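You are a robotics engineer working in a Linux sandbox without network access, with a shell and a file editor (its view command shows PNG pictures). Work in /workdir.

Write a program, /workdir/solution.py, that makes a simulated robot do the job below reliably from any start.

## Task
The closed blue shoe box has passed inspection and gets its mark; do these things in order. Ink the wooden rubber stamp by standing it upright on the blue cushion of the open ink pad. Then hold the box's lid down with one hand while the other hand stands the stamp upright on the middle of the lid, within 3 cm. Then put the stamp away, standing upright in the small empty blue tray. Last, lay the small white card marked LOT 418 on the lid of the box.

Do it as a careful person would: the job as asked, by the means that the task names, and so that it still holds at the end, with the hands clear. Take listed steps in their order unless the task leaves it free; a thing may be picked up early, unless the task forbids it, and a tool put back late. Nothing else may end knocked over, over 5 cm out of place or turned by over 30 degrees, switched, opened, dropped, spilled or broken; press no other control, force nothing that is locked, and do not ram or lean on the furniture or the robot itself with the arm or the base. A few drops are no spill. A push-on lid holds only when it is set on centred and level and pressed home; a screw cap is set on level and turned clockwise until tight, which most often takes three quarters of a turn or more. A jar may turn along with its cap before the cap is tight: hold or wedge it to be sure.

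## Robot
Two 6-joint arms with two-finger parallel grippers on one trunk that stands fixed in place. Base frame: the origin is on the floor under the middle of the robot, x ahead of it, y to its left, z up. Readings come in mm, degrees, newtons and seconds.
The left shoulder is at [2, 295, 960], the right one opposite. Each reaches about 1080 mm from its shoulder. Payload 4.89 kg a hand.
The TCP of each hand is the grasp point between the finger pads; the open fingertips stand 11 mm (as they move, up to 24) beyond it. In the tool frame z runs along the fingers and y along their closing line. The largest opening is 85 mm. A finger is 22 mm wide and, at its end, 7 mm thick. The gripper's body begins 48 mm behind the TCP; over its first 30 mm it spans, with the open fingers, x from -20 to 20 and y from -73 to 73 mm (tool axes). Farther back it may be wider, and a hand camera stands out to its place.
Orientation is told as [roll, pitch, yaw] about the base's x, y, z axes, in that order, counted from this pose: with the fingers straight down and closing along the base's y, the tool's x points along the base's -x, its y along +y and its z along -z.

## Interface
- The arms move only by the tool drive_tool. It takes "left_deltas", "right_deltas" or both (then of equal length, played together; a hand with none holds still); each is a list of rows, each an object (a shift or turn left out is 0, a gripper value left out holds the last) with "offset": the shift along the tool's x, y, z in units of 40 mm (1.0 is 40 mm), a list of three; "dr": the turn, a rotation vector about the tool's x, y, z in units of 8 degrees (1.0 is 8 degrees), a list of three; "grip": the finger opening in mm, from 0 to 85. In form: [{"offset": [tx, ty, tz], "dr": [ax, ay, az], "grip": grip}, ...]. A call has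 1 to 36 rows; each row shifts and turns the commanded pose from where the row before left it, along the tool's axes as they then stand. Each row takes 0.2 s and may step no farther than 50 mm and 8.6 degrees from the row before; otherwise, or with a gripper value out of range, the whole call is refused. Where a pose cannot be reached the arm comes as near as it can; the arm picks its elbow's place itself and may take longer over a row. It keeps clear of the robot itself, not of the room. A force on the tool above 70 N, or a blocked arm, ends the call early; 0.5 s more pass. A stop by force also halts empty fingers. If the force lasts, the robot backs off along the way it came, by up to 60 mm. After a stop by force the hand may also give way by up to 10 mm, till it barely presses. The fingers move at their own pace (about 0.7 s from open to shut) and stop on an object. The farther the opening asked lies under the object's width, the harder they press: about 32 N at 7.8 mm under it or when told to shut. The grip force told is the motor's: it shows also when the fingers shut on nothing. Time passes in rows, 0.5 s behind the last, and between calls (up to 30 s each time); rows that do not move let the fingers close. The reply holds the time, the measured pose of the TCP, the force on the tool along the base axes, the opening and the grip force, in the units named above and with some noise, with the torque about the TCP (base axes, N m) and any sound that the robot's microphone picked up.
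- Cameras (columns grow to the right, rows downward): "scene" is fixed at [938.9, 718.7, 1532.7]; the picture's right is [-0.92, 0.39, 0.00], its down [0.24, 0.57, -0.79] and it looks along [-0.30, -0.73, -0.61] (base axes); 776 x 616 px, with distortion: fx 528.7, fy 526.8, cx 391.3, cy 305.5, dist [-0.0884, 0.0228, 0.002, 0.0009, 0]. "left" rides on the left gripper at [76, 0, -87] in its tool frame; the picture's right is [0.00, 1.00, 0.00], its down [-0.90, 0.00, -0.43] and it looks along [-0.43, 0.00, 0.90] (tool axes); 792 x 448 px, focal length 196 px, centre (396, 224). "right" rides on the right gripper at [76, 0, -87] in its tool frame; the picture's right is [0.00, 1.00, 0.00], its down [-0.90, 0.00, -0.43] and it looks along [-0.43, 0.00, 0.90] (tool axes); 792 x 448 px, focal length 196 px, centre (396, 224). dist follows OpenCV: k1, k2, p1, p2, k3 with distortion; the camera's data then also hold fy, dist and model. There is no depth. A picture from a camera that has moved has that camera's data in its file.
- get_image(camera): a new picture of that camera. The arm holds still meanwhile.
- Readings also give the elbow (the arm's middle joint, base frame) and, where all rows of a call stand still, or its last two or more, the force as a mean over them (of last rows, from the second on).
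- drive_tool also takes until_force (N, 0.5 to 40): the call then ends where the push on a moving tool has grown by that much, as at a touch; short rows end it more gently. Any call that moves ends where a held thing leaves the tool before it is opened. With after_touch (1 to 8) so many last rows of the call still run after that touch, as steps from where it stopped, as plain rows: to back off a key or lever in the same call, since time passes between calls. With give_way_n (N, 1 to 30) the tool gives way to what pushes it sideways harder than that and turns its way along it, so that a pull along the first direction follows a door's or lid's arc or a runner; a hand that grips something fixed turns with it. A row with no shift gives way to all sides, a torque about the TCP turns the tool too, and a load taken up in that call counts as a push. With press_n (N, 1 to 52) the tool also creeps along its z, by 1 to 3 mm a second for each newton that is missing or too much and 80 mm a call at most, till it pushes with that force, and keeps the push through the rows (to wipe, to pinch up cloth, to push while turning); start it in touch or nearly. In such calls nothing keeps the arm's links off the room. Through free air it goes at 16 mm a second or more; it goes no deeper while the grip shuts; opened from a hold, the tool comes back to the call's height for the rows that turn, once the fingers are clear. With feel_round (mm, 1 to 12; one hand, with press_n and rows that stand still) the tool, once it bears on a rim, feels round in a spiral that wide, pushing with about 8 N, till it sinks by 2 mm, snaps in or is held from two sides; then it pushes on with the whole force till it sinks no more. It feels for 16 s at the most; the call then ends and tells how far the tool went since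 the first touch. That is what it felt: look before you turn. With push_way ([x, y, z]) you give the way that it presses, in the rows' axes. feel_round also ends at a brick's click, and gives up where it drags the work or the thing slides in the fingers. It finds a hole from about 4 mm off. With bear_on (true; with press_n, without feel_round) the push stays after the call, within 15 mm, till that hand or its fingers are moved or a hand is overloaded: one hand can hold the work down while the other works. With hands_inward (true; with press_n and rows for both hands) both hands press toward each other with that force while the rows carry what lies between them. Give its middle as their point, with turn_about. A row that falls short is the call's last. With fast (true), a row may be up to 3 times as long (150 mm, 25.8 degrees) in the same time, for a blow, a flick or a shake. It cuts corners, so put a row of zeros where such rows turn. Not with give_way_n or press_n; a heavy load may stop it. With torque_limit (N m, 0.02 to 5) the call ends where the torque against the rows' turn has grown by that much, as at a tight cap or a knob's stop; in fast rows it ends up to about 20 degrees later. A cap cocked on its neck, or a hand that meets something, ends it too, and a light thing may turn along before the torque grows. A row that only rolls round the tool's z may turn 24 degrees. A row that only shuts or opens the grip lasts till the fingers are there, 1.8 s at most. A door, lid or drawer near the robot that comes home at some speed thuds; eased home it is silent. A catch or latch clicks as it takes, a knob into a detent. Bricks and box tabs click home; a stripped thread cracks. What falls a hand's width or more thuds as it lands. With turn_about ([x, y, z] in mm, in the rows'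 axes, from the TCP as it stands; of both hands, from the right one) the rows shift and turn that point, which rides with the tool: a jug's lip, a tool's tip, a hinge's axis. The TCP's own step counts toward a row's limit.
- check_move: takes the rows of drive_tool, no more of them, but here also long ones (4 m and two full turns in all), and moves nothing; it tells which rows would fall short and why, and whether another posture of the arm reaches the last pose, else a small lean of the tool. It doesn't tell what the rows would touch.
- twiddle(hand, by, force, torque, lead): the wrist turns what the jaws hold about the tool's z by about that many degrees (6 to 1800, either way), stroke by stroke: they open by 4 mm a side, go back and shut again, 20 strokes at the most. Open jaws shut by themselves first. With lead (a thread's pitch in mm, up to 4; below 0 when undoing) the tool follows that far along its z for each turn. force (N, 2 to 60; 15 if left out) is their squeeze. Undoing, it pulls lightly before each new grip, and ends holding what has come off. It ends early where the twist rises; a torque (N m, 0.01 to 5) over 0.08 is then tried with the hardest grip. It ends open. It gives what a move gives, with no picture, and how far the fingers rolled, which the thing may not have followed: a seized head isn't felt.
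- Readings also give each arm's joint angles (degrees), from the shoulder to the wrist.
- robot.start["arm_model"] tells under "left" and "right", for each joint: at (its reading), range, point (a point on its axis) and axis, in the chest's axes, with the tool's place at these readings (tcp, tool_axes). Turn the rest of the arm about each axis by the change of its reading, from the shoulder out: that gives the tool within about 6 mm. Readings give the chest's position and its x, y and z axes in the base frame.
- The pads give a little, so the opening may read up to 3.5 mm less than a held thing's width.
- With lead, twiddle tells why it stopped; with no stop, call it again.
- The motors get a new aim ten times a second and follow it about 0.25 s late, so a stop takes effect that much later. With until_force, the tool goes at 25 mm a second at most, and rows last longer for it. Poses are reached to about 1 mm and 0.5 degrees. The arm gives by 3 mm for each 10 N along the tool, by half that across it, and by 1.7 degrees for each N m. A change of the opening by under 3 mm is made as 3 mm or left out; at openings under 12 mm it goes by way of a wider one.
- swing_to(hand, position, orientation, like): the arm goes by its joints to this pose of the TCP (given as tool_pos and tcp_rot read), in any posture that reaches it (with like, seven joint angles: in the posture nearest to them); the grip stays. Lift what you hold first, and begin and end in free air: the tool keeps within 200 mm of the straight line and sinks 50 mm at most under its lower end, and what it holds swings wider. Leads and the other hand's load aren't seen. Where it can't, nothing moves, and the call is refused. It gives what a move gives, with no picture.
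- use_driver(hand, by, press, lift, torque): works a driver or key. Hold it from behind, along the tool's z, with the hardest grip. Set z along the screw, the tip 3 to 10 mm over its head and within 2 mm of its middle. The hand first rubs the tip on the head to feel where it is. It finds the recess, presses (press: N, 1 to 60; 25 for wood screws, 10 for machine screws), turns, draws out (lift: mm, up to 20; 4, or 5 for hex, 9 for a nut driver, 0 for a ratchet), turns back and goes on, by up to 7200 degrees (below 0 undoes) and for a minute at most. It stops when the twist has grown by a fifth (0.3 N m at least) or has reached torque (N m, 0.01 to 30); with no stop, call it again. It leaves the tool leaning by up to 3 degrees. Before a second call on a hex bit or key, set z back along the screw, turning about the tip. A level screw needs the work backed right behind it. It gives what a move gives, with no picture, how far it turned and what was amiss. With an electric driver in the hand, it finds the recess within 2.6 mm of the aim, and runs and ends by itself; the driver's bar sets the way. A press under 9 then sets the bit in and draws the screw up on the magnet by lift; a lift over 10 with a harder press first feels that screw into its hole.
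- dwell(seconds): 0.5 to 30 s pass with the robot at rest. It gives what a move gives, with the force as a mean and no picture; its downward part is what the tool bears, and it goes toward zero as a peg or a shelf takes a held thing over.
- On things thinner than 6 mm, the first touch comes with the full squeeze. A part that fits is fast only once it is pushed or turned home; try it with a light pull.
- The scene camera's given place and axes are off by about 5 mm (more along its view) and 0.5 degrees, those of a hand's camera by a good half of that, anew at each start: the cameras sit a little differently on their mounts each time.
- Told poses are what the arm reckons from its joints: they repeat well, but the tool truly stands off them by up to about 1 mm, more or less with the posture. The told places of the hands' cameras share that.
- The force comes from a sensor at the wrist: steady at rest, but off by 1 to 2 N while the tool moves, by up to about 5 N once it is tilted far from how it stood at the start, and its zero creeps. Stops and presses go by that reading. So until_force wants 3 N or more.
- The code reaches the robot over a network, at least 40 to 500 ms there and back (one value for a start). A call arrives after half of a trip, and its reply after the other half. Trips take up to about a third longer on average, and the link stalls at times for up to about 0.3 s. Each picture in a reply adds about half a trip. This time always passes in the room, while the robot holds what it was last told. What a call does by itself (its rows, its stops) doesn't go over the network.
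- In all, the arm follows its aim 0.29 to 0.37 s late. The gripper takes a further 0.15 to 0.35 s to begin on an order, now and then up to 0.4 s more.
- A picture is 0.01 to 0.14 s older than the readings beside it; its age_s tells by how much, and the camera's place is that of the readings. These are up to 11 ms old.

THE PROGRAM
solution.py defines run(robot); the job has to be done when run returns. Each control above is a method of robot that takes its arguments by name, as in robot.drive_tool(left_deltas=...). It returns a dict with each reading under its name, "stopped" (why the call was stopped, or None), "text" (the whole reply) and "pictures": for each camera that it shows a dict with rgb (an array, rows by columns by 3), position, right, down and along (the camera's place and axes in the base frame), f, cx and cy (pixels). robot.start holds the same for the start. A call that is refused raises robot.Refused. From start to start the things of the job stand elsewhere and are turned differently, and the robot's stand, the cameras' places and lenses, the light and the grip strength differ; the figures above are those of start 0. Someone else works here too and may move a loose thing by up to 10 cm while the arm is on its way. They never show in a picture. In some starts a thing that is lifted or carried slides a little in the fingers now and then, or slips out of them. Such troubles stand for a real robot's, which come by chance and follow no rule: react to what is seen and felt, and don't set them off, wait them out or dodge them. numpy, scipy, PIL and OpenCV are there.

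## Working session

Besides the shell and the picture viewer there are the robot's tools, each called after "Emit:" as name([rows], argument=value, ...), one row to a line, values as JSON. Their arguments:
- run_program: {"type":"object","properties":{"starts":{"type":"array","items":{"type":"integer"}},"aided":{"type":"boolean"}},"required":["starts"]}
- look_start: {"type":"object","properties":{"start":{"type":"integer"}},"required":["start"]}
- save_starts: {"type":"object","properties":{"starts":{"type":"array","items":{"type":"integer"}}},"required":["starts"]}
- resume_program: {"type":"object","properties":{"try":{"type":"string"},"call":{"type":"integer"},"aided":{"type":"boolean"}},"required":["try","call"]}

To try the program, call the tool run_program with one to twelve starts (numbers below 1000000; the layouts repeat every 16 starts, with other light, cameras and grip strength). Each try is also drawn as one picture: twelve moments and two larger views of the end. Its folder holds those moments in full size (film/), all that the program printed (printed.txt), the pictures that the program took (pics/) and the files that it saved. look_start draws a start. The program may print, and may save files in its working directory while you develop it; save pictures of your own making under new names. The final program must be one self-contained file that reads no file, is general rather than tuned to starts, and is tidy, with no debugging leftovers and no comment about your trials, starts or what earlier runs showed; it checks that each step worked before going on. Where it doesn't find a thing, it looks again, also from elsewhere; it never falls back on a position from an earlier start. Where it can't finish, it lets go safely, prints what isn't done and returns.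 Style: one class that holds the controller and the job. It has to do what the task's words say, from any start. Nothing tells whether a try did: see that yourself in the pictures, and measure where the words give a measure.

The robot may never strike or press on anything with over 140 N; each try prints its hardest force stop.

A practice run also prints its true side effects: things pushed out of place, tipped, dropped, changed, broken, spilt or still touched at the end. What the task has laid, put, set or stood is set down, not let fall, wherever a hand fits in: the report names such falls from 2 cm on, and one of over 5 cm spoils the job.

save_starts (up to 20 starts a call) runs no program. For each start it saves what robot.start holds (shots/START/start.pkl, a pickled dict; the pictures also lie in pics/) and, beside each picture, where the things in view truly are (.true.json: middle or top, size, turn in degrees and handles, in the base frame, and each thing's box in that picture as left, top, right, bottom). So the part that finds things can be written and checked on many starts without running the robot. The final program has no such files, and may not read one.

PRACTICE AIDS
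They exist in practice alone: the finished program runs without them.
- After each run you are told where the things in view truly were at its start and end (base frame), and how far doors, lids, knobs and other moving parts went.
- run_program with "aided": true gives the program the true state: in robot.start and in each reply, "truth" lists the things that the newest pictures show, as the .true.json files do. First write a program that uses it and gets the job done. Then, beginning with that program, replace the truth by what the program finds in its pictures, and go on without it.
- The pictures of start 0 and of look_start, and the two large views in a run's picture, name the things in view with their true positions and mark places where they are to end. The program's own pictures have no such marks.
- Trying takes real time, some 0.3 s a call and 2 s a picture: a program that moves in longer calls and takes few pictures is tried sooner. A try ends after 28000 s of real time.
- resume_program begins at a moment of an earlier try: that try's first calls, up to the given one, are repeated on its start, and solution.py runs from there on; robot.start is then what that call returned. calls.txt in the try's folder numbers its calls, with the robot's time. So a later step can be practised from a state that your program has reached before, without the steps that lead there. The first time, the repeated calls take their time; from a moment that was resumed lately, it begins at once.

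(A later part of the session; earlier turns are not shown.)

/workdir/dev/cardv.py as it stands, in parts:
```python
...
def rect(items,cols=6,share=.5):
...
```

```bash
cd /workdir; sed -n 930,1400p dev/main.py; cat dev/tail.py
```

```text
        likely = cv2.blur(paper, (25, 25))[half:-half, half:-half] > 0.6 * share - 0.15
        guesses = []
        for yaw in range(0, 360, 6):
            spin = cv2.getRotationMatrix2D((half, half), -yaw, 1.0)
            scores = likely * cv2.matchTemplate(detail, cv2.warpAffine(pattern * used, spin, used.shape), cv2.TM_CCORR)
            row, column = np.unravel_index(scores.argmax(), scores.shape)
            guesses.append((scores[row, column], np.array([*grid[row + half, column + half, :2], yaw])))

        def pick(layer, values, points):
            places = apply(turned("z", values[2], (*values[:2], 0)), points)
            return map_coordinates(layer, places.T[1::-1] / step + len(grid) // 2, order=1)

        def likeness(values):
            seen, weight = (pick(layer, values, patch[used]) for layer in (detail, known))
            wanted = pattern[used]
            energy = max(weight @ wanted ** 2, share * wanted @ wanted)
            return seen @ wanted / np.sqrt(energy * max(seen @ seen, 0.5 * energy))

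        best = CARD_MATCH, None
        for _, guess in sorted(guesses, key=lambda guess: -guess[0])[:6]:
            values = minimize(lambda values: -likeness(values), guess, method="Nelder-Mead", options={
                "initial_simplex": guess + np.vstack([np.zeros(3), 2.0 * np.eye(3)]), "xatol": 0.1, "fatol": 1e-3}).x
            white, shown = (pick(layer, values, patch[inner]).mean() for layer in (paper, known))
            if likeness(values) > best[0] and white > 0.7 * shown > 0.15:
                best = likeness(values), plane @ turned("z", values[2], (*values[:2], 0))
        self.dbg = best[0]
        return best[1]

    @staticmethod
    def detail(image):
        """The edges and thin lines of a picture, all about equally strong; 0 where it is NaN."""
        known, image = np.isfinite(image).astype(np.float32), np.nan_to_num(image).astype(np.float32)
        sharp, soft = (cv2.GaussianBlur(image, (0, 0), sigma) / (cv2.GaussianBlur(known, (0, 0), sigma) + 1e-6)
                       for sigma in (0.7, 2.0))
        return known * np.tanh((sharp - soft) / 0.03)

    # ------------------------------------------------------------------ pictures

    def snap(self, camera):
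        """A new picture, with maps of the colours and of what is known to stand in the way."""
        picture = self.note(self.robot.get_image(camera=camera))["pictures"][camera]
        lens = np.array([[picture["f"], 0, picture["cx"] - 0.5],
                         [0, picture.get("fy", picture["f"]), picture["cy"] - 0.5], [0, 0, 1.0]])
        rgb = np.asarray(picture["rgb"])
        if "dist" in picture:
            rgb = cv2.undistort(rgb, lens, np.asarray(picture["dist"], float))
        rgb = cv2.GaussianBlur(rgb.astype(np.float32), (0, 0), 0.6)
        top = rgb.max(axis=2)
        grey = (rgb.min(axis=2) > 0.7 * top) & (top > 70) & (top < 240)
        if grey.sum() > 2000:
            rgb *= np.median(rgb[grey].mean(axis=1, keepdims=True) / rgb[grey], axis=0)
        red, green, blue = np.moveaxis(rgb, 2, 0)

        def above(value, threshold, softness):
            return np.clip(0.5 + (value - threshold) / (2.0 * softness), 0.0, 1.0)

        greenness = (green - np.maximum(red, blue)) / (green + 8.0)
        redness = (red - green) / (red + 8.0)
        colours = {
            "blue": above((blue - np.maximum(red, green)) / (blue + 8.0), 0.25, 0.08),
            "paper": above(rgb.min(axis=2) / (top + 1.0), 0.68, 0.05) * above(top, 70.0, 15.0),
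            "green": above(greenness, 0.12, 0.04) * above(-greenness, -0.36, 0.04),
            "wood": (above((red - blue) / (red + 12.0), 0.25, 0.06) * above(-redness, -0.48, 0.04)
                     * above((red - green) / (np.abs(red - blue) + 4.0), 0.3, 0.06))}
        place = np.asarray(picture["position"], float)
        matrix = lens @ np.array([picture["right"], picture["down"], picture["along"]])
        view = SimpleNamespace(place=place, matrix=np.column_stack([matrix, -matrix @ place]), colours=colours,
                               light=np.log(red + 10.0), white=np.log(rgb.min(axis=2) + 40.0),
                               stamp=cv2.dilate((colours["wood"] > 0.5).astype(np.uint8), np.ones((5, 5))) > 0)
        view.arms, view.box = self.blockers(view, top.shape, 14.0 if camera == "scene" else 3.0)
        view.depth = np.minimum(view.arms, view.box + 20.0)
        return view

    def blockers(self, view, shape, slack):
        """Per pixel, the distance to the arms with their load, and that to the box."""
        rows, columns = np.mgrid[1:shape[0]:3, 1:shape[1]:3]
        rays = np.stack([columns, rows, np.ones_like(rows)], axis=-1) @ np.linalg.inv(view.matrix[:, :3]).T
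        rays /= np.linalg.norm(rays, axis=-1, keepdims=True)
        arms = np.full(rows.shape, np.inf)
        for *centre, radius in np.vstack([self.current_balls(hand) for hand in HANDS]):
            offset = centre - view.place
            distance = np.linalg.norm(offset)
            if distance > radius + slack + 15.0 and radius > 1.0:
                hit = rays @ offset > np.sqrt(distance ** 2 - (radius + slack) ** 2)
                arms[hit] = np.minimum(arms[hit], distance - radius)
        depth = np.full(rows.shape, np.inf)
        if "box" in self.things:
            box = self.things["box"] @ frame(BOX[2] / 2.0 * UP)
            origin, ways = local(box, view.place), rays @ box[:3, :3] + 1e-9
            ends = [(sign * np.divide(BOX, 2) - origin) / ways for sign in (-1, 1)]
            enter, leave = np.minimum(*ends).max(axis=-1), np.maximum(*ends).min(axis=-1)
            depth = np.where((enter < leave) & (enter > 0), enter, np.inf)
        return [cv2.resize(layer, shape[::-1], interpolation=cv2.INTER_NEAREST) for layer in (arms, depth)]

    @staticmethod
    def project(view, points):
        rays = points @ view.matrix[:, :3].T + view.matrix[:, 3]
        return np.where(rays[..., 2:] > 15.0, rays[..., :2] / np.maximum(rays[..., 2:], 15.0), -1e4)

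    @staticmethod
    def on_plane(view, pixel, height):
        ray = np.linalg.solve(view.matrix[:, :3], (*pixel, 1.0))
        return view.place + ray * (height - view.place[2]) / min(ray[2], -1e-6)

    def sample(self, view, image, points):
        """A picture's values at points in space; NaN where they are hidden or out of it."""
        pixels = np.moveaxis(self.project(view, points)[..., ::-1], -1, 0)
        values = map_coordinates(image, pixels, order=1, cval=np.nan)
        free = map_coordinates(view.depth, pixels, order=0) > np.linalg.norm(points - view.place, axis=-1) - 8.0
        return np.where(free, values, np.nan)

    # ------------------------------------------------------------------ the room

    def obstacles(self):
        """Name, middle pose and size of the blocks that stand for what must not be hit."""
        def block(name, pose, size, offset=(0.0, 0.0)):
            return name, pose @ frame((*offset, size[2] / 2.0)), size

        blocks = [block("counter", moved(self.counter, -COUNTER * UP), (700, 3000, COUNTER), (350, 0)),
                  block("back", self.counter, (200, 3000, 290), (625, 0))]
        sizes = {"box": BOX, "tray": TRAY, "pad": (110, 72, CUSHION[2]), "stamp": (62, 34, 78)}
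        blocks += [block(name, self.things[name], size) for name, size in sizes.items() if name in self.things]
        if "pad" in self.things:
            blocks += [block("pad", self.things["pad"], (110, 72, 10), (0, side * 72)) for side in (-1, 1)]
        if "detector" in self.things:
            plate = frame(self.things["detector"][:3, 3], self.counter[:3, :3])
            blocks.append(block("detector", plate, (PLATE[0] + 120, PLATE[1] + 30, PLATE[2] + 8), (-45, 0)))
            blocks.append(block("detector", plate, (50, PLATE[1] + 10, 112)))
        else:
            blocks.append(block("detector", self.counter, (400, 500, 112), (200, 690)))
        return blocks

    def ground(self, place):
        """The height of whatever one would stand something on at a place."""
        for name, size in (("box", BOX), ("pad", CUSHION), ("tray", TRAY)):
            if name in self.things and np.all(np.abs(local(self.things[name], place)[:2]) < np.divide(size[:2], 2)):
                return COUNTER + STANDING_HEIGHT[name]
        return COUNTER

    def free_spots(self, radius):
        """Bare places on the counter between the arms, with a cost for each."""
        spots = [self.counter @ frame((depth, along, 0))
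                 for depth, along in product(range(90, 300, 40), range(-120, 330, 40))]
        room = [min(self.room_gap(np.array([[*spot[:2, 3], COUNTER, 0.0]]), ("counter", "stamp")),
                    apart(spot, self.things["card"])[0] - 60.0 if "card" in self.things else np.inf)
                for spot in spots]
        costs = [3.0 * max(0.0, radius + 30.0 - gap) + 0.2 * np.hypot(spot[0, 3] - 700.0, spot[1, 3])
                 for spot, gap in zip(spots, room)]
        return sorted(zip(spots, costs), key=lambda pair: pair[1])[:5]

    def room_gap(self, balls, ignore=()):
        """The least distance from balls (x, y, z, radius) to the obstacles."""
        least = np.inf
        for name, pose, size in self.obstacles():
            if name not in ignore:
                beyond = np.abs(local(pose, balls[:, :3])) - np.divide(size, 2)
                distances = np.linalg.norm(np.maximum(beyond, 0), axis=1) + np.minimum(beyond.max(axis=1), 0)
                least = min(least, (distances - balls[:, 3]).min())
        return least

    def ball_gap(self, balls, pose, others):
        others = self.placed(pose, others)
        return (cdist(balls[:, :3], others[:, :3]) - balls[:, 3:] - others[:, 3]).min()

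    def gap(self, hand, poses, opening, ignore=(), flip=1):
        """The least clearance of an arm and its load at these tool poses; -inf if out of reach."""
        joints = self.solve(hand, np.array(poses), flip)
        if not np.isfinite(joints).all():
            return -np.inf
        balls = np.vstack([self.balls(hand, pose, q, opening, "load" not in ignore and "stamp" not in ignore)
                           for pose, q in zip(poses, joints)])
        least = self.room_gap(balls, ignore)
        if "other arm" not in ignore:
            least = min(least, self.ball_gap(balls, frame(), self.current_balls(OTHER[hand])) - ARM_GAP)
        return least

    # ------------------------------------------------------------------ the arms' geometry

    def read_arm_model(self):
        """Link lengths and joint ranges of the left arm; the right one is its mirror image."""
        model = self.robot.start["arm_model"]["left"]
        base, shoulder, _, elbow, wrist_1, wrist_2, wrist_3 = np.array(model["point"])
        across = np.array(model["axis"][1])
        centre = wrist_2 + (wrist_3 - wrist_2) @ model["axis"][5] * np.array(model["axis"][5])
        self.base = base + self.robot.start["chest position"]
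        self.upper_arm = np.linalg.norm(np.cross(elbow - shoulder, across))
        self.forearm = np.linalg.norm(np.cross(wrist_1 - elbow, across))
        self.shoulder_offset, self.wrist_offset = (base - shoulder) @ across, (base - wrist_2) @ across
        self.wrist_length, self.tool_length = np.linalg.norm([centre - wrist_2, centre - model["tcp"]], axis=1)
        self.ranges = np.delete(model["range"], 2, axis=0)

    @staticmethod
    def mirrored(hand, poses):
        mirror = np.diag([1.0, SIDE[hand], 1.0, 1.0])
        return mirror @ poses @ mirror

    def solve(self, hand, poses, flip):
        """Joint angles for tool poses, elbow up, wrist flipped (-1) or not (1); NaN out of reach."""
        def dot(one, two):
            return np.sum(one * two, axis=-1, keepdims=True)

        poses = self.mirrored(hand, poses)
        tool_x, tool_z = poses[..., :3, 0], poses[..., :3, 2]
        centre = poses[..., :3, 3] - self.tool_length * tool_z - self.base
        x, y = centre[..., :1], centre[..., 1:2]
        with np.errstate(invalid="ignore", divide="ignore"):
            heading = np.arctan2(y, x) + np.arcsin(self.wrist_offset / np.hypot(x, y))
            ahead = np.concatenate([np.cos(heading), np.sin(heading), 0 * heading], axis=-1)
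            across = np.cross(UP, ahead)
            bend = flip * np.arccos(-dot(tool_z, across))
            pitch = np.arctan2(flip * dot(tool_z, ahead), -flip * dot(tool_z, UP))
            link = np.cos(pitch) * ahead + np.sin(pitch) * UP
            out, rise = (dot(centre - self.wrist_length * link, way) for way in (ahead, UP))
            elbow = np.arccos((out ** 2 + rise ** 2 - self.upper_arm ** 2 - self.forearm ** 2)
                              / (2.0 * self.upper_arm * self.forearm))
        shoulder = np.arctan2(out, rise) - np.arctan2(self.forearm * np.sin(elbow),
                                                      self.upper_arm + self.forearm * np.cos(elbow))
        roll = np.arctan2(dot(tool_x, np.cross(tool_z, link)), -dot(tool_x, link))
        joints = np.degrees(np.concatenate([-heading, shoulder, elbow, pitch + shoulder + elbow, bend, roll], axis=-1))
        joints[..., 3] = (joints[..., 3] - self.ranges[3, 0]) % 360.0 + self.ranges[3, 0]
        allowed = np.all((joints > self.ranges[:, 0] + 1.0) & (joints < self.ranges[:, 1] - 1.0), axis=-1)
        return np.where(allowed[..., None], joints, np.nan)

    def links(self, hand, joints):
        """The tool pose at these joint angles, and balls that wrap the arm up to the flange."""
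        turn, shoulder, elbow, wrist, bend, roll = np.radians(joints)
        ahead, across = np.array([[np.cos(turn), -np.sin(turn), 0], [np.sin(turn), np.cos(turn), 0]])
        pitch = wrist - shoulder - elbow
        middle = self.base + self.upper_arm * (np.sin(shoulder) * ahead + np.cos(shoulder) * UP)
        wrist_1 = middle + self.forearm * (np.sin(shoulder + elbow) * ahead + np.cos(shoulder + elbow) * UP)
        wrist_2 = wrist_1 - self.wrist_offset * across
        link = np.cos(pitch) * ahead + np.sin(pitch) * UP
        centre = wrist_2 + self.wrist_length * link
        tool_z = np.sin(bend) * (np.sin(pitch) * ahead - np.cos(pitch) * UP) - np.cos(bend) * across
        tool_x = np.sin(roll) * np.cross(tool_z, link) - np.cos(roll) * link
        pose = frame(centre + self.tool_length * tool_z, np.column_stack([tool_x, np.cross(tool_z, tool_x), tool_z]))
        inward = self.shoulder_offset * across
        tubes = ((self.base - inward, middle - inward, 58, 7), (middle - 1.2 * inward, middle, 62, 3),
                 (middle - 7 * across, wrist_1 - 7 * across, 44, 9), (wrist_1 + 22 * across, wrist_2, 43, 4),
                 (wrist_2 - 25 * link, centre, 43, 4), (centre - 25 * tool_z, centre + 40 * tool_z, 43, 3))
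        balls = np.vstack([np.linspace((*start, radius), (*end, radius), count) for start, end, radius, count in tubes])
        return self.mirrored(hand, pose), balls * (1.0, SIDE[hand], 1.0, 1.0)

    def hand_balls(self, pose, opening):
< truncated lines 245-246 >
...0 * (opening / 85.0) ** 2, opening / 2.0
        finger = np.array([(6, half + 3, tip - 5, 5.5), (5, half + 5, tip - 15, 7.5), (5, half + 8, tip - 27, 9),
                           (8, half + 20, tip - 39, 12), (10, 0.65 * half + 19, -38 - 0.1 * half, 12),
                           (10, 0.3 * half + 16, -57, 13), (6, 42 + 0.55 * half, -43 - 0.3 * half, 12),
                           (6, 52 + 0.2 * half, -65 - 0.5 * half, 13)])
        body = [(0, -22, -78, 28), (0, 22, -78, 28), (0, 0, -115, 42), (0, 0, -155, 42), (82, -10, -98, 20),
                (82, 10, -98, 20), (55, 0, -116, 14), (-44, -10, -98, 27), (-44, 10, -98, 27)]
        return self.placed(pose, np.vstack([finger * (x, y, 1, 1) for x, y in product((1, -1), (1, -1))] + [body]))

    def balls(self, hand, pose, joints, opening, loaded=True):
        parts = [self.hand_balls(pose, opening), self.links(hand, joints)[1]]
        if loaded and self.load[hand]:
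            name, in_hand = self.load[hand]
            parts.append(self.placed(pose @ in_hand, STAMP_BALLS if name == "stamp" else CARD_BALLS))
        return np.vstack(parts)

    def sweep(self, hand, poses, opening, flip=1):
        """The balls of an arm at all those tool poses that it reaches."""
        return np.vstack([self.balls(hand, pose, joints, opening) for pose, joints
                          in zip(poses, self.solve(hand, np.array(poses), flip)) if np.isfinite(joints).all()])

    def current_balls(self, hand):
        return self.balls(hand, self.pose(hand), self.joints(hand), self.opening(hand))

    @staticmethod
    def placed(pose, balls):
        return np.column_stack([apply(pose, balls[:, :3]), balls[:, 3]])

    def strain(self, joints):
        """A cost that grows toward a stretched elbow, a singular wrist and the joints' ends."""
        spare = np.minimum(joints - self.ranges[:, 0], self.ranges[:, 1] - joints).min(axis=-1)
        elbow, bend = joints[..., 2], np.abs(np.abs(joints[..., 4]) - 90.0)
        cost = np.maximum(0.0, 40.0 - elbow) + np.maximum(0.0, bend - 35.0) + 2.0 * np.maximum(0.0, 10.0 - spare)
        cost = cost + MARGINAL * ((elbow < 16.0) | (bend > 66.0) | (spare < 5.0))
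        return np.where((elbow > 8.0) & (bend < 75.0), cost, np.inf)

    @staticmethod
    def cheapest(costs):
        """The indices of the finite costs, in rising order."""
        order = np.argsort(costs)
        return order[np.isfinite(costs[order])]

    # ------------------------------------------------------------------ readings

    def note(self, reply):
        self.readings.update(reply)
        return reply

    def pose(self, hand):
        turn = Rotation.from_euler("xyz", self.readings[f"{hand}_tcp_rot"], degrees=True)
        return frame(self.readings[f"{hand}_tool_pos"], turn.as_matrix() @ FINGERS_DOWN)

    def joints(self, hand):
        return np.delete(self.readings[f"{hand}_joint angles"], 2)

    def flip(self, hand):
        return 1 if self.joints(hand)[4] > 0 else -1

    def opening(self, hand):
        return self.readings[f"{hand}_opening"]

    def force(self, hand):
        return np.array(self.readings[f"{hand}_wrist_force"])

    def holds(self, hand, name):
        """Whether a hand has this load; one that has left the fingers is forgotten."""
        if self.load[hand] and self.load[hand][0] == "stamp" and self.opening(hand) < 8.0:
            self.load[hand] = None
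        return bool(self.load[hand]) and self.load[hand][0] == name

    # ------------------------------------------------------------------ moves

    def park(self, hand, flip=1):
        """Bring a hand to its own side, high above the floor in front of the counter."""
        rest = {1: moved(aimed(0, 0, 0), (440, 300 * SIDE[hand], 1210)),
                -1: moved(aimed(0, 70, 90), (540, 280 * SIDE[hand], 1180))}
        if self.flip(hand) == flip == 1 and abs(self.joints(hand)[5]) > 90:
            rest[1] = moved(aimed(0, 20, 180) @ turned("z", np.sign(self.joints(hand)[5]) * SIDE[hand] * 50),
                            (500, 300 * SIDE[hand], 1210))
        if apart(self.pose(hand), rest[self.flip(hand)])[0] > 20:
            self.travel(hand, rest[self.flip(hand)], flip=self.flip(hand))
        if self.flip(hand) != flip:
            goal = rest[flip]
            self.note(self.robot.swing_to(
                hand=hand, position=goal[:3, 3].tolist(), like=np.insert(self.solve(hand, goal, flip), 2, 0).tolist(),
                orientation=Rotation.from_matrix(goal[:3, :3] @ FINGERS_DOWN).as_euler("xyz", degrees=True).tolist()))

    def make_way(self, hand, keep_off):
        """Park a hand unless it is well clear of where the other arm is about to work."""
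        if self.ball_gap(self.current_balls(hand), frame(), keep_off) < ARM_GAP + 25:
            self.park(hand)

    def travel(self, hand, goal, opening=None, flip=1):
        """Go to a pose by a free way."""
        if self.flip(hand) != flip:
            self.park(hand, flip)
        if opening is not None and abs(opening - self.opening(hand)) > 4:
            self.set_fingers(hand, opening)
        path = self.route(hand, goal, flip)
        if path is None:
            raise RuntimeError(f"no free way for the {hand} hand")
        self.follow(hand, path)

    def route(self, hand, goal, flip):
        """The lowest free path to a pose: direct, or up, across and down. None if there is none."""
        start, opening = self.pose(hand), self.opening(hand)
        step = 22.0 if self.load[hand] else 40.0
        ends = [self.gap(hand, [pose], opening, flip=flip) for pose in (start, goal)]
        if not np.isfinite(ends[1]):
            return None
        need = min(MARGIN, *ends) - 2.0
        level = max(start[2, 3], goal[2, 3])
        tops = [-np.inf] + [level + lift for lift in (0, 25, 60, 110, 170, 240)]
        for inward, top in product((0.0, 100.0, 200.0), tops):
            over = [self.raised(hand, pose, max(0.0, top - pose[2, 3]), inward, flip) for pose in (start, goal)]
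            for across in (self.straight(*over, step), self.swept(hand, *over, step, flip)):
                if across is None:
                    continue
                path = self.straight(start, over[0], step) + across + self.straight(over[1], goal, step)
                joints = self.solve(hand, np.array([start] + path), flip)
                if np.abs(np.diff(joints, axis=0)).max(initial=0.0) < 25.0 and (
                        not path or self.gap(hand, path, opening, flip=flip) > need):
                    return path
        return None

    def raised(self, hand, pose, lift, inward=0.0, flip=1):
        """A pose lifted, and drawn toward the arm's base as far as that takes."""
        home = (self.base * (1.0, SIDE[hand], 1.0) - pose[:3, 3]) * (1, 1, 0)
        for pull in np.arange(inward, 300.0, 5.0):
            higher = moved(pose, lift * UP + pull * home / np.linalg.norm(home))
            if lift == pull == 0 or self.solve(hand, higher, flip)[2] > 12.0:
                return higher
        return pose

    @staticmethod
    def shares(rows):
        """Shares of a way for rows that start and end softly, at most 1 / rows apart."""
        count = int(np.ceil(1.3 * rows)) + (rows > 0.3)
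        speeds = np.minimum(1.0, np.minimum(np.arange(count) + 1, count - np.arange(count)) / (0.2 * count + 1))
        return np.cumsum(speeds) / speeds.sum()

    def straight(self, start, end, step, turn=7.0):
        distance, angle = apart(start, end)
        if distance < 0.05 and angle < 0.05:
            return []
        return [between(start, end, share) for share in self.shares(max(distance / step, angle / turn))]

    def swept(self, hand, start, end, step, flip):
        """The path along which all joints turn evenly."""
        first, last = self.solve(hand, np.array([start, end]), flip)
        if not np.isfinite(first + last).all():
            return None
        probes = [self.links(hand, joints)[0] for joints in np.linspace(first, last, 9)]
        distance, angle = 8 * np.max([apart(*pair) for pair in zip(probes, probes[1:])], axis=0)
        return [self.links(hand, first + share * (last - first))[0]
                for share in self.shares(max(distance / step, angle / 7.0, 1.0))]

    def glide(self, hand, goal, step=20.0):
        self.follow(hand, self.straight(self.pose(hand), goal, step))

    def feel(self, hand, goal, force=3.0):
        """Creep toward a pose; True if something was touched on the way."""
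        return self.follow(hand, self.straight(self.pose(hand), goal, 4.0), until_force=force)

    def touch_down(self, hand, tool, slack):
        """Lower the tool until it bears on something, which must be within slack of the pose."""
        self.glide(hand, moved(tool, (slack + 4.0) * UP), step=12)
        touched = self.feel(hand, moved(tool, -slack * UP))
        if not touched or self.pose(hand)[2, 3] > tool[2, 3] + slack:
            self.glide(hand, self.raised(hand, tool, 40.0), step=12)
            raise RuntimeError(f"the {hand} hand met no support at the expected height")

    def press(self, hand, force, path, **options):
        """Follow a path while pushing straight down."""
        self.follow(hand, path, press_n=force, push_way=(-self.pose(hand)[2, :3]).tolist(), **options)

    def set_fingers(self, hand, opening):
        self.note(self.robot.drive_tool(**{f"{hand}_deltas": [{"grip": float(opening)}, {}]}))

    def follow(self, hand, path, openings=None, **options):
        """Drive through tool poses; True if a touch ended the move, as until_force asks."""
        for first in range(0, len(path), 36):
            rows, before = [], self.pose(hand)
            for index, pose in enumerate(path[first:first + 36], first):
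                change, before = np.linalg.inv(before) @ pose, pose
                rows.append({"offset": (change[:3, 3] / 40.0).tolist(),
                             "dr": (Rotation.from_matrix(change[:3, :3]).as_rotvec(degrees=True) / 8.0).tolist()})
                if openings is not None:
                    rows[-1]["grip"] = float(openings[index])
            stopped = self.note(self.robot.drive_tool(**{f"{hand}_deltas": rows}, **options))["stopped"]
            if stopped and "as much as was asked" in stopped:
                return True
            if stopped:
                raise RuntimeError(stopped)
        return False


def run(robot):
    StampJob(robot).run()


# ---- development logging only
import pickle as _pk, time as _tm, traceback as _tb
import builtins as _bi
def _log(*a):
    with open('log.txt','a') as f: _bi.print(*a,file=f)
def print(*a):
    _log('>>>',*a); _bi.print(*[str(x)[:170] for x in a])
class _Spy:
    def __init__(s, robot):
        s._r=robot; s.start=robot.start; s.Refused=robot.Refused; s.n=0; s.job=None; s.truth={}
        for t in robot.start.get('truth',[]): s.truth[t['name']+('*' if t['name'] in('ink pad','sachet tray') and 'top' not in t else '')]=t
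    def __getattr__(s, name):
        def call(**kw):
            rep=getattr(s._r,name)(**kw); s.n+=1
            for t in rep.get('truth',[]) or []: s.truth[t['name']+('*' if t['name'] in('ink pad','sachet tray') and 'top' not in t else '')]=t
            if name=='get_image':
                s.fresh=[t['name'] for t in rep.get('truth',[]) or []]
                cam=kw['camera']; P=dict(rep['pictures'][cam]); P['rgb']=cv2.imencode('.png',P['rgb'])[1]
                _pk.dump({'cam':cam,'pic':P,'st':{k:v for k,v in s.job.readings.items() if k.startswith(('left','right'))},'truth':dict(s.truth),'fresh':[t['name'] for t in rep.get('truth',[]) or []],'things':dict(s.job.things),'counter':s.job.counter,'load':dict(s.job.load)},open(f'c{s.n:03d}_{cam}.pkl','wb'))
            hands=[h for h in HANDS if h+'_deltas' in kw or kw.get('hand')==h]
            who='/'.join(f.name for f in _tb.extract_stack()[:-1] if f.name not in('look','_run_module_as_main','<lambda>','persist','run','follow','snap','<module>','<genexpr>','call','main','wrapped','_run_module_as_main','_run_code','stand_stamp','lay_card','transfer'))[-40:]
            extra=''.join(f" {h[0]} {len(kw.get(h+'_deltas',[]))}r p{rep[h+'_tool_pos']} F{rep[h+'_wrist_force']} o{rep[h+'_opening']} q{np.delete(rep[h+'_joint angles'],2).round().astype(int).tolist()}" for h in hands)
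            _log(f"#{s.n} t{rep.get('t')} {who} {kw.get('camera','')}{extra} {(rep.get('stopped') or '')[:400]}", *[l for l in rep['text'].split('\n') if 'sound' in l or 'heard' in l or 'short' in l])
            return rep
        return call
_NAMES={'box':'box lid','tray':'sachet tray','pad':'ink pad','stamp':'rubber stamp','card':'inspection card'}
def _err(job,names):
    out=[]
    for n in names:
        t=job.robot.truth.get(_NAMES.get(n))
        if n in job.things and t and n=='tray': t=dict(t,yaw=t['yaw']+90*(t['size'][0]<t['size'][1])+90)
        if n in job.things and t:
            T=job.things[n]; c=apply(T,(0,0,39 if n=='stamp' else 0)); tc=np.array(t.get('top',t.get('centre')))
            out.append(f"{n} d({c[0]-tc[0]:.0f},{c[1]-tc[1]:.0f},{(yaw_of(T)-t.get('yaw',0)+90)%180-90:.0f}deg)"+(f" true{t['centre']} tilt{t.get('tilt')} up{T[2,2]:.1f}" if n in('stamp','card') else ''))
        elif n in job.things: out.append(f"{n} {job.things[n][:3,3].round()} {yaw_of(job.things[n]):.0f}")
    return '; '.join(out)
def run(robot):
    spy=_Spy(robot); job=StampJob(spy); spy.job=job
    def wrap(name,after):
        f=getattr(job,name)
        def wrapped(*a,**k):
            t0=_tm.process_time(); r=f(*a,**k); _log('    ',name,f'{_tm.process_time()-t0:.1f}s',after(r)); return r
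        setattr(job,name,wrapped)
    wrap('look',lambda r:_err(job,r))
    wrap('see_card',lambda r:f'{r} m{job.dbg:.2f} '+_err(job,['card'])+(f' edge {job.counter[0,3]:.1f} over {job.overhang(job.things["card"]):.1f}' if 'card' in job.things else ''))
    wrap('sees_held_card',lambda r:f'{r} m{job.dbg:.2f}')
    wrap('plan_transfer',lambda r:(r[0],r[2],Rotation.from_matrix(r[1][:3,:3]).as_euler('ZYZ',degrees=True).round().tolist()))
    wrap('plan_slide',lambda r:(r[0],r[2].round()))
    carry=job.station_of_stamp; notes=[]
    let=job.look
    def look(hand):
        r=let(hand); tr=spy.truth
        if _tb.extract_stack()[-2].name=='carry_stamp' and 'rubber stamp' in tr:
            s=tr['rubber stamp']; c=np.array(s['centre'])
            near=min(((np.hypot(*(c-tr[n].get('top',tr[n].get('centre')))[:2]),n) for n in('ink pad','box lid','sachet tray') if n in tr))
            notes.append(f"{near[1]} {near[0]:.0f}mm tilt{s['tilt']}")
        for h in HANDS:
            if job.load[h] and job.load[h][0]=='stamp' and 'rubber stamp' in spy.fresh:
                s=tr['rubber stamp']; T=job.pose(h)@job.load[h][1]
                _log('      held: off',(np.array(s['centre'])-apply(T,(0,0,39))).round().tolist(),'tilt',s['tilt'],'yaw',round((s['yaw']-yaw_of(T)+90)%180-90))
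        return r
    job.look=look
    job.run()
    if notes: print('truth:',notes)
```

```bash
cd /workdir/dev; cat cardv.py; cat cardeval.py; cat off.py; cat ed.py; cat log.sh; ls ../runs
```

```text
from off import *
import glob
def tcard(t):
    c=t['inspection card']; return turned('z',c['yaw'],c['centre'])
def show(items,cols=4,sc=.5):
    ims=[]
    for run,n in items:
        f=glob.glob(f'/workdir/runs/{run}/c{n:03d}_*.pkl')[0]; j,t,cam,rgb=job_pkl(f); v=j.snap(cam); im=rgb.copy()
        if 'inspection card' in t: cv2.polylines(im,[np.int32(j.project(v,apply(tcard(t),outline(np.add(CARD,14),0,1))))],True,(255,0,255))
        if 'card' in j.things: cv2.polylines(im,[np.int32(j.project(v,apply(j.things['card'],outline(np.add(CARD,24),0,1))))],True,(0,255,255))
        im=cv2.resize(im,(int(792*sc),int(448*sc)),interpolation=cv2.INTER_AREA); cv2.putText(im,f'{run[-7:]} {n}',(3,14),0,.5,(255,255,0)); ims.append(im)
        print(run,n,t.get('inspection card',{}).get('centre'),end='; ')
    while len(ims)%cols: ims.append(ims[0]*0)
    save(np.vstack([np.hstack(ims[i:i+cols]) for i in range(0,len(ims),cols)]))
def rect(items,cols=6,share=.5):
    import main; keep=main.CARD_MATCH; main.CARD_MATCH=.1; ims=[]
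    for run,n in items:
        f=glob.glob(f'/workdir/runs/{run}/c{n:03d}_*.pkl')[0]; j,t,cam,rgb=job_pkl(f); v=j.snap(cam); T=tcard(t)
        X=j.match_card(v,j.things.get('card',T),24.,share); sc=j.dbg; X=T if X is None else X
        Q=apply(X,lattice(75,.6)[::-1]); uv=j.project(v,Q).astype(np.float32); im=cv2.remap(rgb,uv[...,0],uv[...,1],cv2.INTER_CUBIC)
        h=~np.isfinite(j.sample(v,v.white,Q)); im[h]=im[h]//2+np.uint8([60,0,0])
        d=j.detail(j.sample(v,v.white,apply(X,lattice(75,2.)[::-1]))); d=cv2.resize(np.uint8(127+127*d),im.shape[:2],interpolation=cv2.INTER_NEAREST)
        cv2.rectangle(im,(125-87,125-62),(125+87,125+62),(255,0,255)); cv2.putText(im,f'{run[4:]} {n} {sc:.2f} {(X[:2,3]-T[:2,3]).round()}',(1,11),0,.4,(255,255,0)); ims.append(np.vstack([im,np.dstack([d]*3)]))
    main.CARD_MATCH=keep
    while len(ims)%cols: ims.append(ims[0]*0)
    save(np.vstack([np.hstack(ims[i:i+cols]) for i in range(0,len(ims),cols)]))
from cardv import *
import main
from multiprocessing import Pool
main.CARD_MATCH=0.2
def one(f):
    d=pickle.load(open(f,'rb'))
    if 'inspection card' not in d['truth'] or d['counter'] is None: return
    j,t,cam,rgb=job_pkl(f); c=t['inspection card']; T=tcard(t)
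    held=any(l and l[0]=='card' for l in j.load.values())
    v=j.snap(cam); vis=np.isfinite(j.sample(v,v.white,apply(T,lattice(36,6)*(1.4,1,1)))).mean(); dist=np.linalg.norm(T[:3,3]-v.place); sl=np.degrees(np.arccos((v.place[2]-T[2,3])/dist))
    out=[]
    if held: planes=[(j.pose('right')@j.load['right'][1],30.)]
    else: planes=[(j.counter@frame((150,50,0)),450.)]+([(j.things['box']@frame(130*UP),190.)] if 'box' in j.things else [])
    good=(0,None); bad=0
    for P,r in planes:
        X=j.match_card(v,P,r)
        if X is None: continue
        e=X[:3,3]-T[:3,3]; dy=(yaw_of(X)-c['yaw']+180)%360-180
        if np.linalg.norm(e)<(30 if cam=='scene' else 15): good=(j.dbg,(*e[:2].round(),round(dy)))
        elif abs(e[2])>50 and np.linalg.norm(j.project(v,X[:3,3])-j.project(v,T[:3,3]))<25: bad=max(bad,j.dbg)
        else: bad=max(bad,j.dbg)
    return f[14:-4],round(vis,2),round(dist),round(sl),good,bad
if __name__=='__main__':
    fs=sorted(sum([glob.glob(f'/workdir/runs/{a}*/c*.pkl') for a in sys.argv[1:]],[]))
    with Pool(2) as p: R=[r for r in p.map(one,fs) if r]
    V=[r for r in R if r[1]>.6 and r[2]<700]
    print(len(R),len(V),'true scores pct',np.percentile([r[4][0] for r in V],[0,5,10,25,50,75]).round(2))
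    print('low true:',[(r[0],*r[1:4],round(r[4][0],2)) for r in V if r[4][0]<.56])
    print('false:',[(r[0],round(r[5],2)) for r in sorted(R,key=lambda r:-r[5])[:10]])
    print('errors:',[(r[0],r[2],r[3],*map(int,r[4][1])) for r in R if r[4][0]>.5 and 'scene' not in r[0] and (np.hypot(*r[4][1][:2])>7 or abs(r[4][1][2])>3)])
import sys, pickle, time, json, numpy as np, cv2
sys.path.insert(0,'/workdir/dev')
from main import *
import kin
NAMES={'box':'box lid','tray':'sachet tray','pad':'ink pad','stamp':'rubber stamp','card':'inspection card'}
class Fake:
    Refused=KeyError
    def __init__(s,start): s.start=start; s.pics=start.get('pictures',{})
    def get_image(s,camera): return {'pictures':s.pics}
S0=pickle.load(open('/workdir/shots/0/start.pkl','rb'))
def job_start(s):
    st=pickle.load(open(f'/workdir/shots/{s}/start.pkl','rb')); return StampJob(Fake(st)),kin.truth(s)
def job_pkl(f):
    d=pickle.load(open(f,'rb')); pic=dict(d['pic']); cam=d.get('cam') or f.split('_')[-1][:-4]
    if pic['rgb'].ndim<3: pic['rgb']=cv2.imdecode(pic['rgb'],1)
    st=dict(S0); st.update(d['st']); st['pictures']={cam:pic}; j=StampJob(Fake(st))
    j.things=dict(d.get('things',{})); j.counter=d.get('counter'); j.load=dict(d.get('load',j.load))
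    return j,d['truth'],cam,pic['rgb']
def err(T,n,truth):
    if T is None: return f'{n}:None'
    t=truth.get(NAMES.get(n))
    if not t: return f'{n}:{T[:2,3].round()},{yaw_of(T):.0f}'
    c=apply(T,(0,0,39 if n=='stamp' else 0)); tc=np.array(t.get('top',t.get('centre')))
    return f"{n}:({c[0]-tc[0]:.0f},{c[1]-tc[1]:.0f},{(yaw_of(T)-t.get('yaw',0)+90)%180-90:.0f}d)"+('LYING' if T[2,2]<.9 else '')
def overlay(j,view,rgb,things=None):
    im=rgb.copy(); im[np.isfinite(view.arms)]=im[np.isfinite(view.arms)]//2+np.uint8([50,0,0])
    for n,T in (things or j.things).items():
        if n=='card':
            cv2.polylines(im,[np.int32(j.project(view,apply(T,outline(CARD,0,1))))],True,(255,0,255)); continue
        m=j.draw(np.zeros(im.shape[:2],np.uint8),view.matrix,n,T); cv2.drawContours(im,cv2.findContours(m,cv2.RETR_LIST,cv2.CHAIN_APPROX_NONE)[0],-1,(255,255,0))
    if j.counter is not None:
        p=j.project(view,apply(j.counter,np.linspace((0,-600,0),(0,600,0),30))); cv2.polylines(im,[np.int32(p[p[:,0]>-5000])],False,(0,255,255))
    return im
def colours(view): return np.uint8(255*np.dstack([view.colours[c] for c in('wood','green','blue')]))
def save(img,f='/tmp/m.png'): cv2.imwrite(f,img[...,::-1])
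class Ed:
    def __init__(s,f='/workdir/dev/main.py'): s.f=f; s.s=open(f).read()
    def r(s,a,b):
        assert s.s.count(a)==1,(s.s.count(a),a[:80]); s.s=s.s.replace(a,b)
    def fn(s,name,new):
        """replace a whole method (with decorator if any)"""
        import re
        m=re.search(r'(    @staticmethod\n)?    def '+name+r'\(.*?(?=\n    (?:def |@static|# ---)|\n\n\ndef )',s.s,re.S); assert m,name
        s.s=s.s[:m.start()]+(new.strip('\n')+'\n' if new.strip() else '')+s.s[m.end()+(0 if new.strip() else 1):]
    def w(s): open(s.f,'w').write(s.s); compile(s.s,s.f,'exec')
#!/bin/bash
# usage: log.sh run from to width   (from/to are call numbers)
awk -v a=${2:-0} -v b=${3:-99999} '/^#/{n=substr($1,2)+0} n>=a&&n<=b' /workdir/runs/$1*/log.txt | sed -E 's# [a-z_]*module_as_main/_run_code/# #; s#stand_stamp/##; s#transfer/##; s/ tNone//; s/stopped in row ([0-9]+).*as much as was asked.*/TOUCH\1/; s/, /,/g; s/ tilt0 up1.0//; s/\.0([],])/\1/g' | cut -c1-${4:-200}
002_start0
003_start0
004_start0
005_start0
006_start1
006_start2
006_start3
006_start4
006_start5
006_start6
007_start10
007_start2
007_start3
007_start4
007_start6
007_start7
007_start8
007_start9
```

```bash
cd /workdir/dev; grep -h -B1 "see_card" ../runs/007_start4/log.txt | cut -c1-220 | head -70
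```

```text
>>> done: putting the stamp away
#74 tNone find_card/see_card left 
     see_card 0.6s False m0.60 
#75 tNone find_card/see_card right 
     see_card 0.5s False m0.92 card d(2,-1,1deg) true[684.0, -39.0, 860.0] tilt0 up1.0 edge 577.7 over -66.7
#76 t151.7 find_card/viewpoints  l 15r p[556.7, 88.8, 1008.7] F[1.8, 0.6, -1.2] o62.1 q[10, 8, 129, 181, 64, 156] 
#77 tNone find_card/see_card left 
     see_card 0.3s True m0.91 card d(0,-5,0deg) true[684.0, -39.0, 860.0] tilt0 up1.0 edge 581.3 over -61.6
--
#81 t161.0 slide_card/touch_down/feel  l 7r p[691.4, -44.6, 884.5] F[-0.5, 0.2, 1.2] o0.0 q[26, 45, 64, 110, 90, 162] stopped in row 6 (left hand): the force on the tool changed by as much as was asked; the commanded pos
#82 tNone slide_card/see_card left 
     see_card 0.8s False m0.60 card d(0,-5,0deg) true[684.0, -39.0, 860.0] tilt0 up1.0 edge 581.3 over -61.6
#83 t163.8 slide_card/glide  l 6r p[691.5, -44.4, 935.1] F[0.6, -0.3, -0.6] o0.0 q[26, 43, 60, 104, 90, 161] 
#84 tNone find_card/see_card left 
     see_card 0.3s True m0.72 card d(-2,-3,0deg) true[684.0, -39.0, 860.0] tilt0 up1.0 edge 583.2 over -58.2
--
#87 t169.1 slide_card/touch_down/feel  l 7r p[689.9, -42.0, 884.7] F[-0.1, 0.1, 0.7] o0.0 q[26, 45, 65, 110, 90, 162] stopped in row 6 (left hand): the force on the tool changed by as much as was asked; the commanded pos
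#88 tNone slide_card/see_card left 
     see_card 0.8s False m0.60 card d(-2,-3,0deg) true[684.0, -39.0, 860.0] tilt0 up1.0 edge 583.2 over -58.2
#89 t172.0 slide_card/glide  l 6r p[689.1, -41.6, 934.6] F[0.4, -0.2, -0.6] o0.0 q[26, 43, 62, 105, 90, 162] 
#90 tNone find_card/see_card left 
     see_card 0.3s True m0.72 card d(-2,-2,0deg) true[684.0, -39.0, 860.0] tilt0 up1.0 edge 582.7 over -58.3
--
#93 t177.3 slide_card/touch_down/feel  l 7r p[689.3, -41.4, 885.0] F[0.7, 0.5, 0.4] o0.0 q[26, 45, 65, 110, 90, 161] stopped in row 6 (left hand): the force on the tool changed by as much as was asked; the commanded pose
#94 tNone slide_card/see_card left 
     see_card 0.8s False m0.60 card d(-2,-2,0deg) true[684.0, -39.0, 860.0] tilt0 up1.0 edge 582.7 over -58.3
#95 t180.2 slide_card/glide  l 6r p[688.7, -41.5, 935.2] F[0.6, -0.1, -0.4] o0.0 q[26, 42, 62, 105, 90, 162] 
#96 tNone find_card/see_card left 
     see_card 0.3s True m0.72 card d(-1,-3,-0deg) true[684.0, -39.0, 860.0] tilt0 up1.0 edge 583.0 over -58.7
--
#99 t185.6 slide_card/touch_down/feel  l 7r p[689.7, -42.5, 884.8] F[0.0, -0.1, 2.5] o0.0 q[26, 45, 65, 110, 90, 162] stopped in row 6 (left hand): the force on the tool changed by as much as was asked; the commanded pos
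#100 tNone slide_card/see_card left 
     see_card 0.8s False m0.60 card d(-1,-3,-0deg) true[684.0, -39.0, 860.0] tilt0 up1.0 edge 583.0 over -58.7
#101 t188.5 slide_card/glide  l 6r p[689.6, -42.1, 935.4] F[0.3, -1.2, -0.2] o0.0 q[26, 43, 62, 104, 90, 162] 
#102 tNone find_card/see_card left 
     see_card 0.3s True m0.73 card d(-1,-4,0deg) true[684.0, -39.0, 860.0] tilt0 up1.0 edge 583.0 over -58.9
--
#105 t193.8 slide_card/touch_down/feel  l 7r p[690.0, -42.8, 884.9] F[-0.7, 0.3, 1.1] o0.0 q[26, 45, 65, 110, 90, 161] stopped in row 6 (left hand): the force on the tool changed by as much as was asked; the commanded po
#106 tNone slide_card/see_card left 
     see_card 0.8s False m0.60 card d(-1,-4,0deg) true[684.0, -39.0, 860.0] tilt0 up1.0 edge 583.0 over -58.9
#107 t196.7 slide_card/glide  l 6r p[689.4, -43.1, 934.9] F[0.0, -0.5, -1.2] o0.0 q[26, 43, 61, 104, 90, 161] 
#108 tNone find_card/see_card left 
     see_card 0.3s True m0.72 card d(-1,-3,-0deg) true[684.0, -39.0, 860.0] tilt0 up1.0 edge 583.0 over -58.7
--
#111 t201.9 slide_card/touch_down/feel  l 7r p[689.4, -41.6, 884.8] F[0.1, -0.6, 0.6] o0.0 q[26, 45, 65, 110, 90, 161] stopped in row 6 (left hand): the force on the tool changed by as much as was asked; the commanded po
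#112 tNone slide_card/see_card left 
     see_card 0.8s False m0.60 card d(-1,-3,-0deg) true[684.0, -39.0, 860.0] tilt0 up1.0 edge 583.0 over -58.7
--
>>> laying the card on the lid: the card is not on the lid yet
#114 tNone find_card/see_card left 
     see_card 0.3s True m0.72 card d(-1,-4,0deg) true[684.0, -39.0, 860.0] tilt0 up1.0 edge 582.9 over -59.0
--
#117 t210.0 slide_card/touch_down/feel  l 7r p[689.8, -42.8, 884.9] F[-1.1, 0.1, 0.2] o0.0 q[26, 45, 65, 110, 90, 161] stopped in row 6 (left hand): the force on the tool changed by as much as was asked; the commanded po
#118 tNone slide_card/see_card left 
     see_card 0.8s False m0.60 card d(-1,-4,0deg) true[684.0, -39.0, 860.0] tilt0 up1.0 edge 582.9 over -59.0
#119 t212.8 slide_card/glide  l 6r p[690.1, -42.9, 934.7] F[0.5, -0.3, -1.4] o0.0 q[26, 43, 61, 104, 90, 161] 
#120 tNone find_card/see_card left 
     see_card 0.3s True m0.72 card d(-1,-5,0deg) true[684.0, -39.0, 860.0] tilt0 up1.0 edge 582.7 over -59.4
--
#123 t218.2 slide_card/touch_down/feel  l 7r p[690.2, -43.8, 884.8] F[-0.2, -0.3, 0.6] o0.0 q[26, 45, 64, 110, 90, 162] stopped in row 6 (left hand): the force on the tool changed by as much as was asked; the commanded p
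#124 tNone slide_card/see_card left 
     see_card 0.8s False m0.60 card d(-1,-5,0deg) true[684.0, -39.0, 860.0] tilt0 up1.0 edge 582.7 over -59.4
#125 t221.1 slide_card/glide  l 6r p[690.2, -43.1, 934.9] F[-0.6, -0.5, -0.7] o0.0 q[26, 43, 61, 104, 90, 161] 
#126 tNone find_card/see_card left 
     see_card 0.3s True m0.72 card d(-1,-4,-0deg) true[684.0, -39.0, 860.0] tilt0 up1.0 edge 582.9 over -59.2
--
#129 t226.5 slide_card/touch_down/feel  l 7r p[689.9, -42.4, 884.8] F[-0.2, 0.7, 1.0] o0.0 q[26, 45, 64, 110, 90, 161] stopped in row 6 (left hand): the force on the tool changed by as much as was asked; the commanded po
#130 tNone slide_card/see_card left 
     see_card 0.9s False m0.60 card d(-1,-4,-0deg) true[684.0, -39.0, 860.0] tilt0 up1.0 edge 582.9 over -59.2
#131 t229.4 slide_card/glide  l 6r p[689.9, -42.5, 935.1] F[0.1, -0.7, -0.5] o0.0 q[26, 43, 61, 104, 90, 161] 
```

```bash
cd /workdir/dev; cat > t1.py <<'E'
from cardv import *
rect([('007_start4',82),('007_start8',75),('007_start10',100),('007_start7',83),('007_start10',89),('007_start4',84)])
E
./py t1.py; grep -l . ../runs/00[567]*/log.txt | wc -l; grep -h "slide_card/see_card" ../runs/00[567]*/log.txt | wc -l
```

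```text
14
116
```

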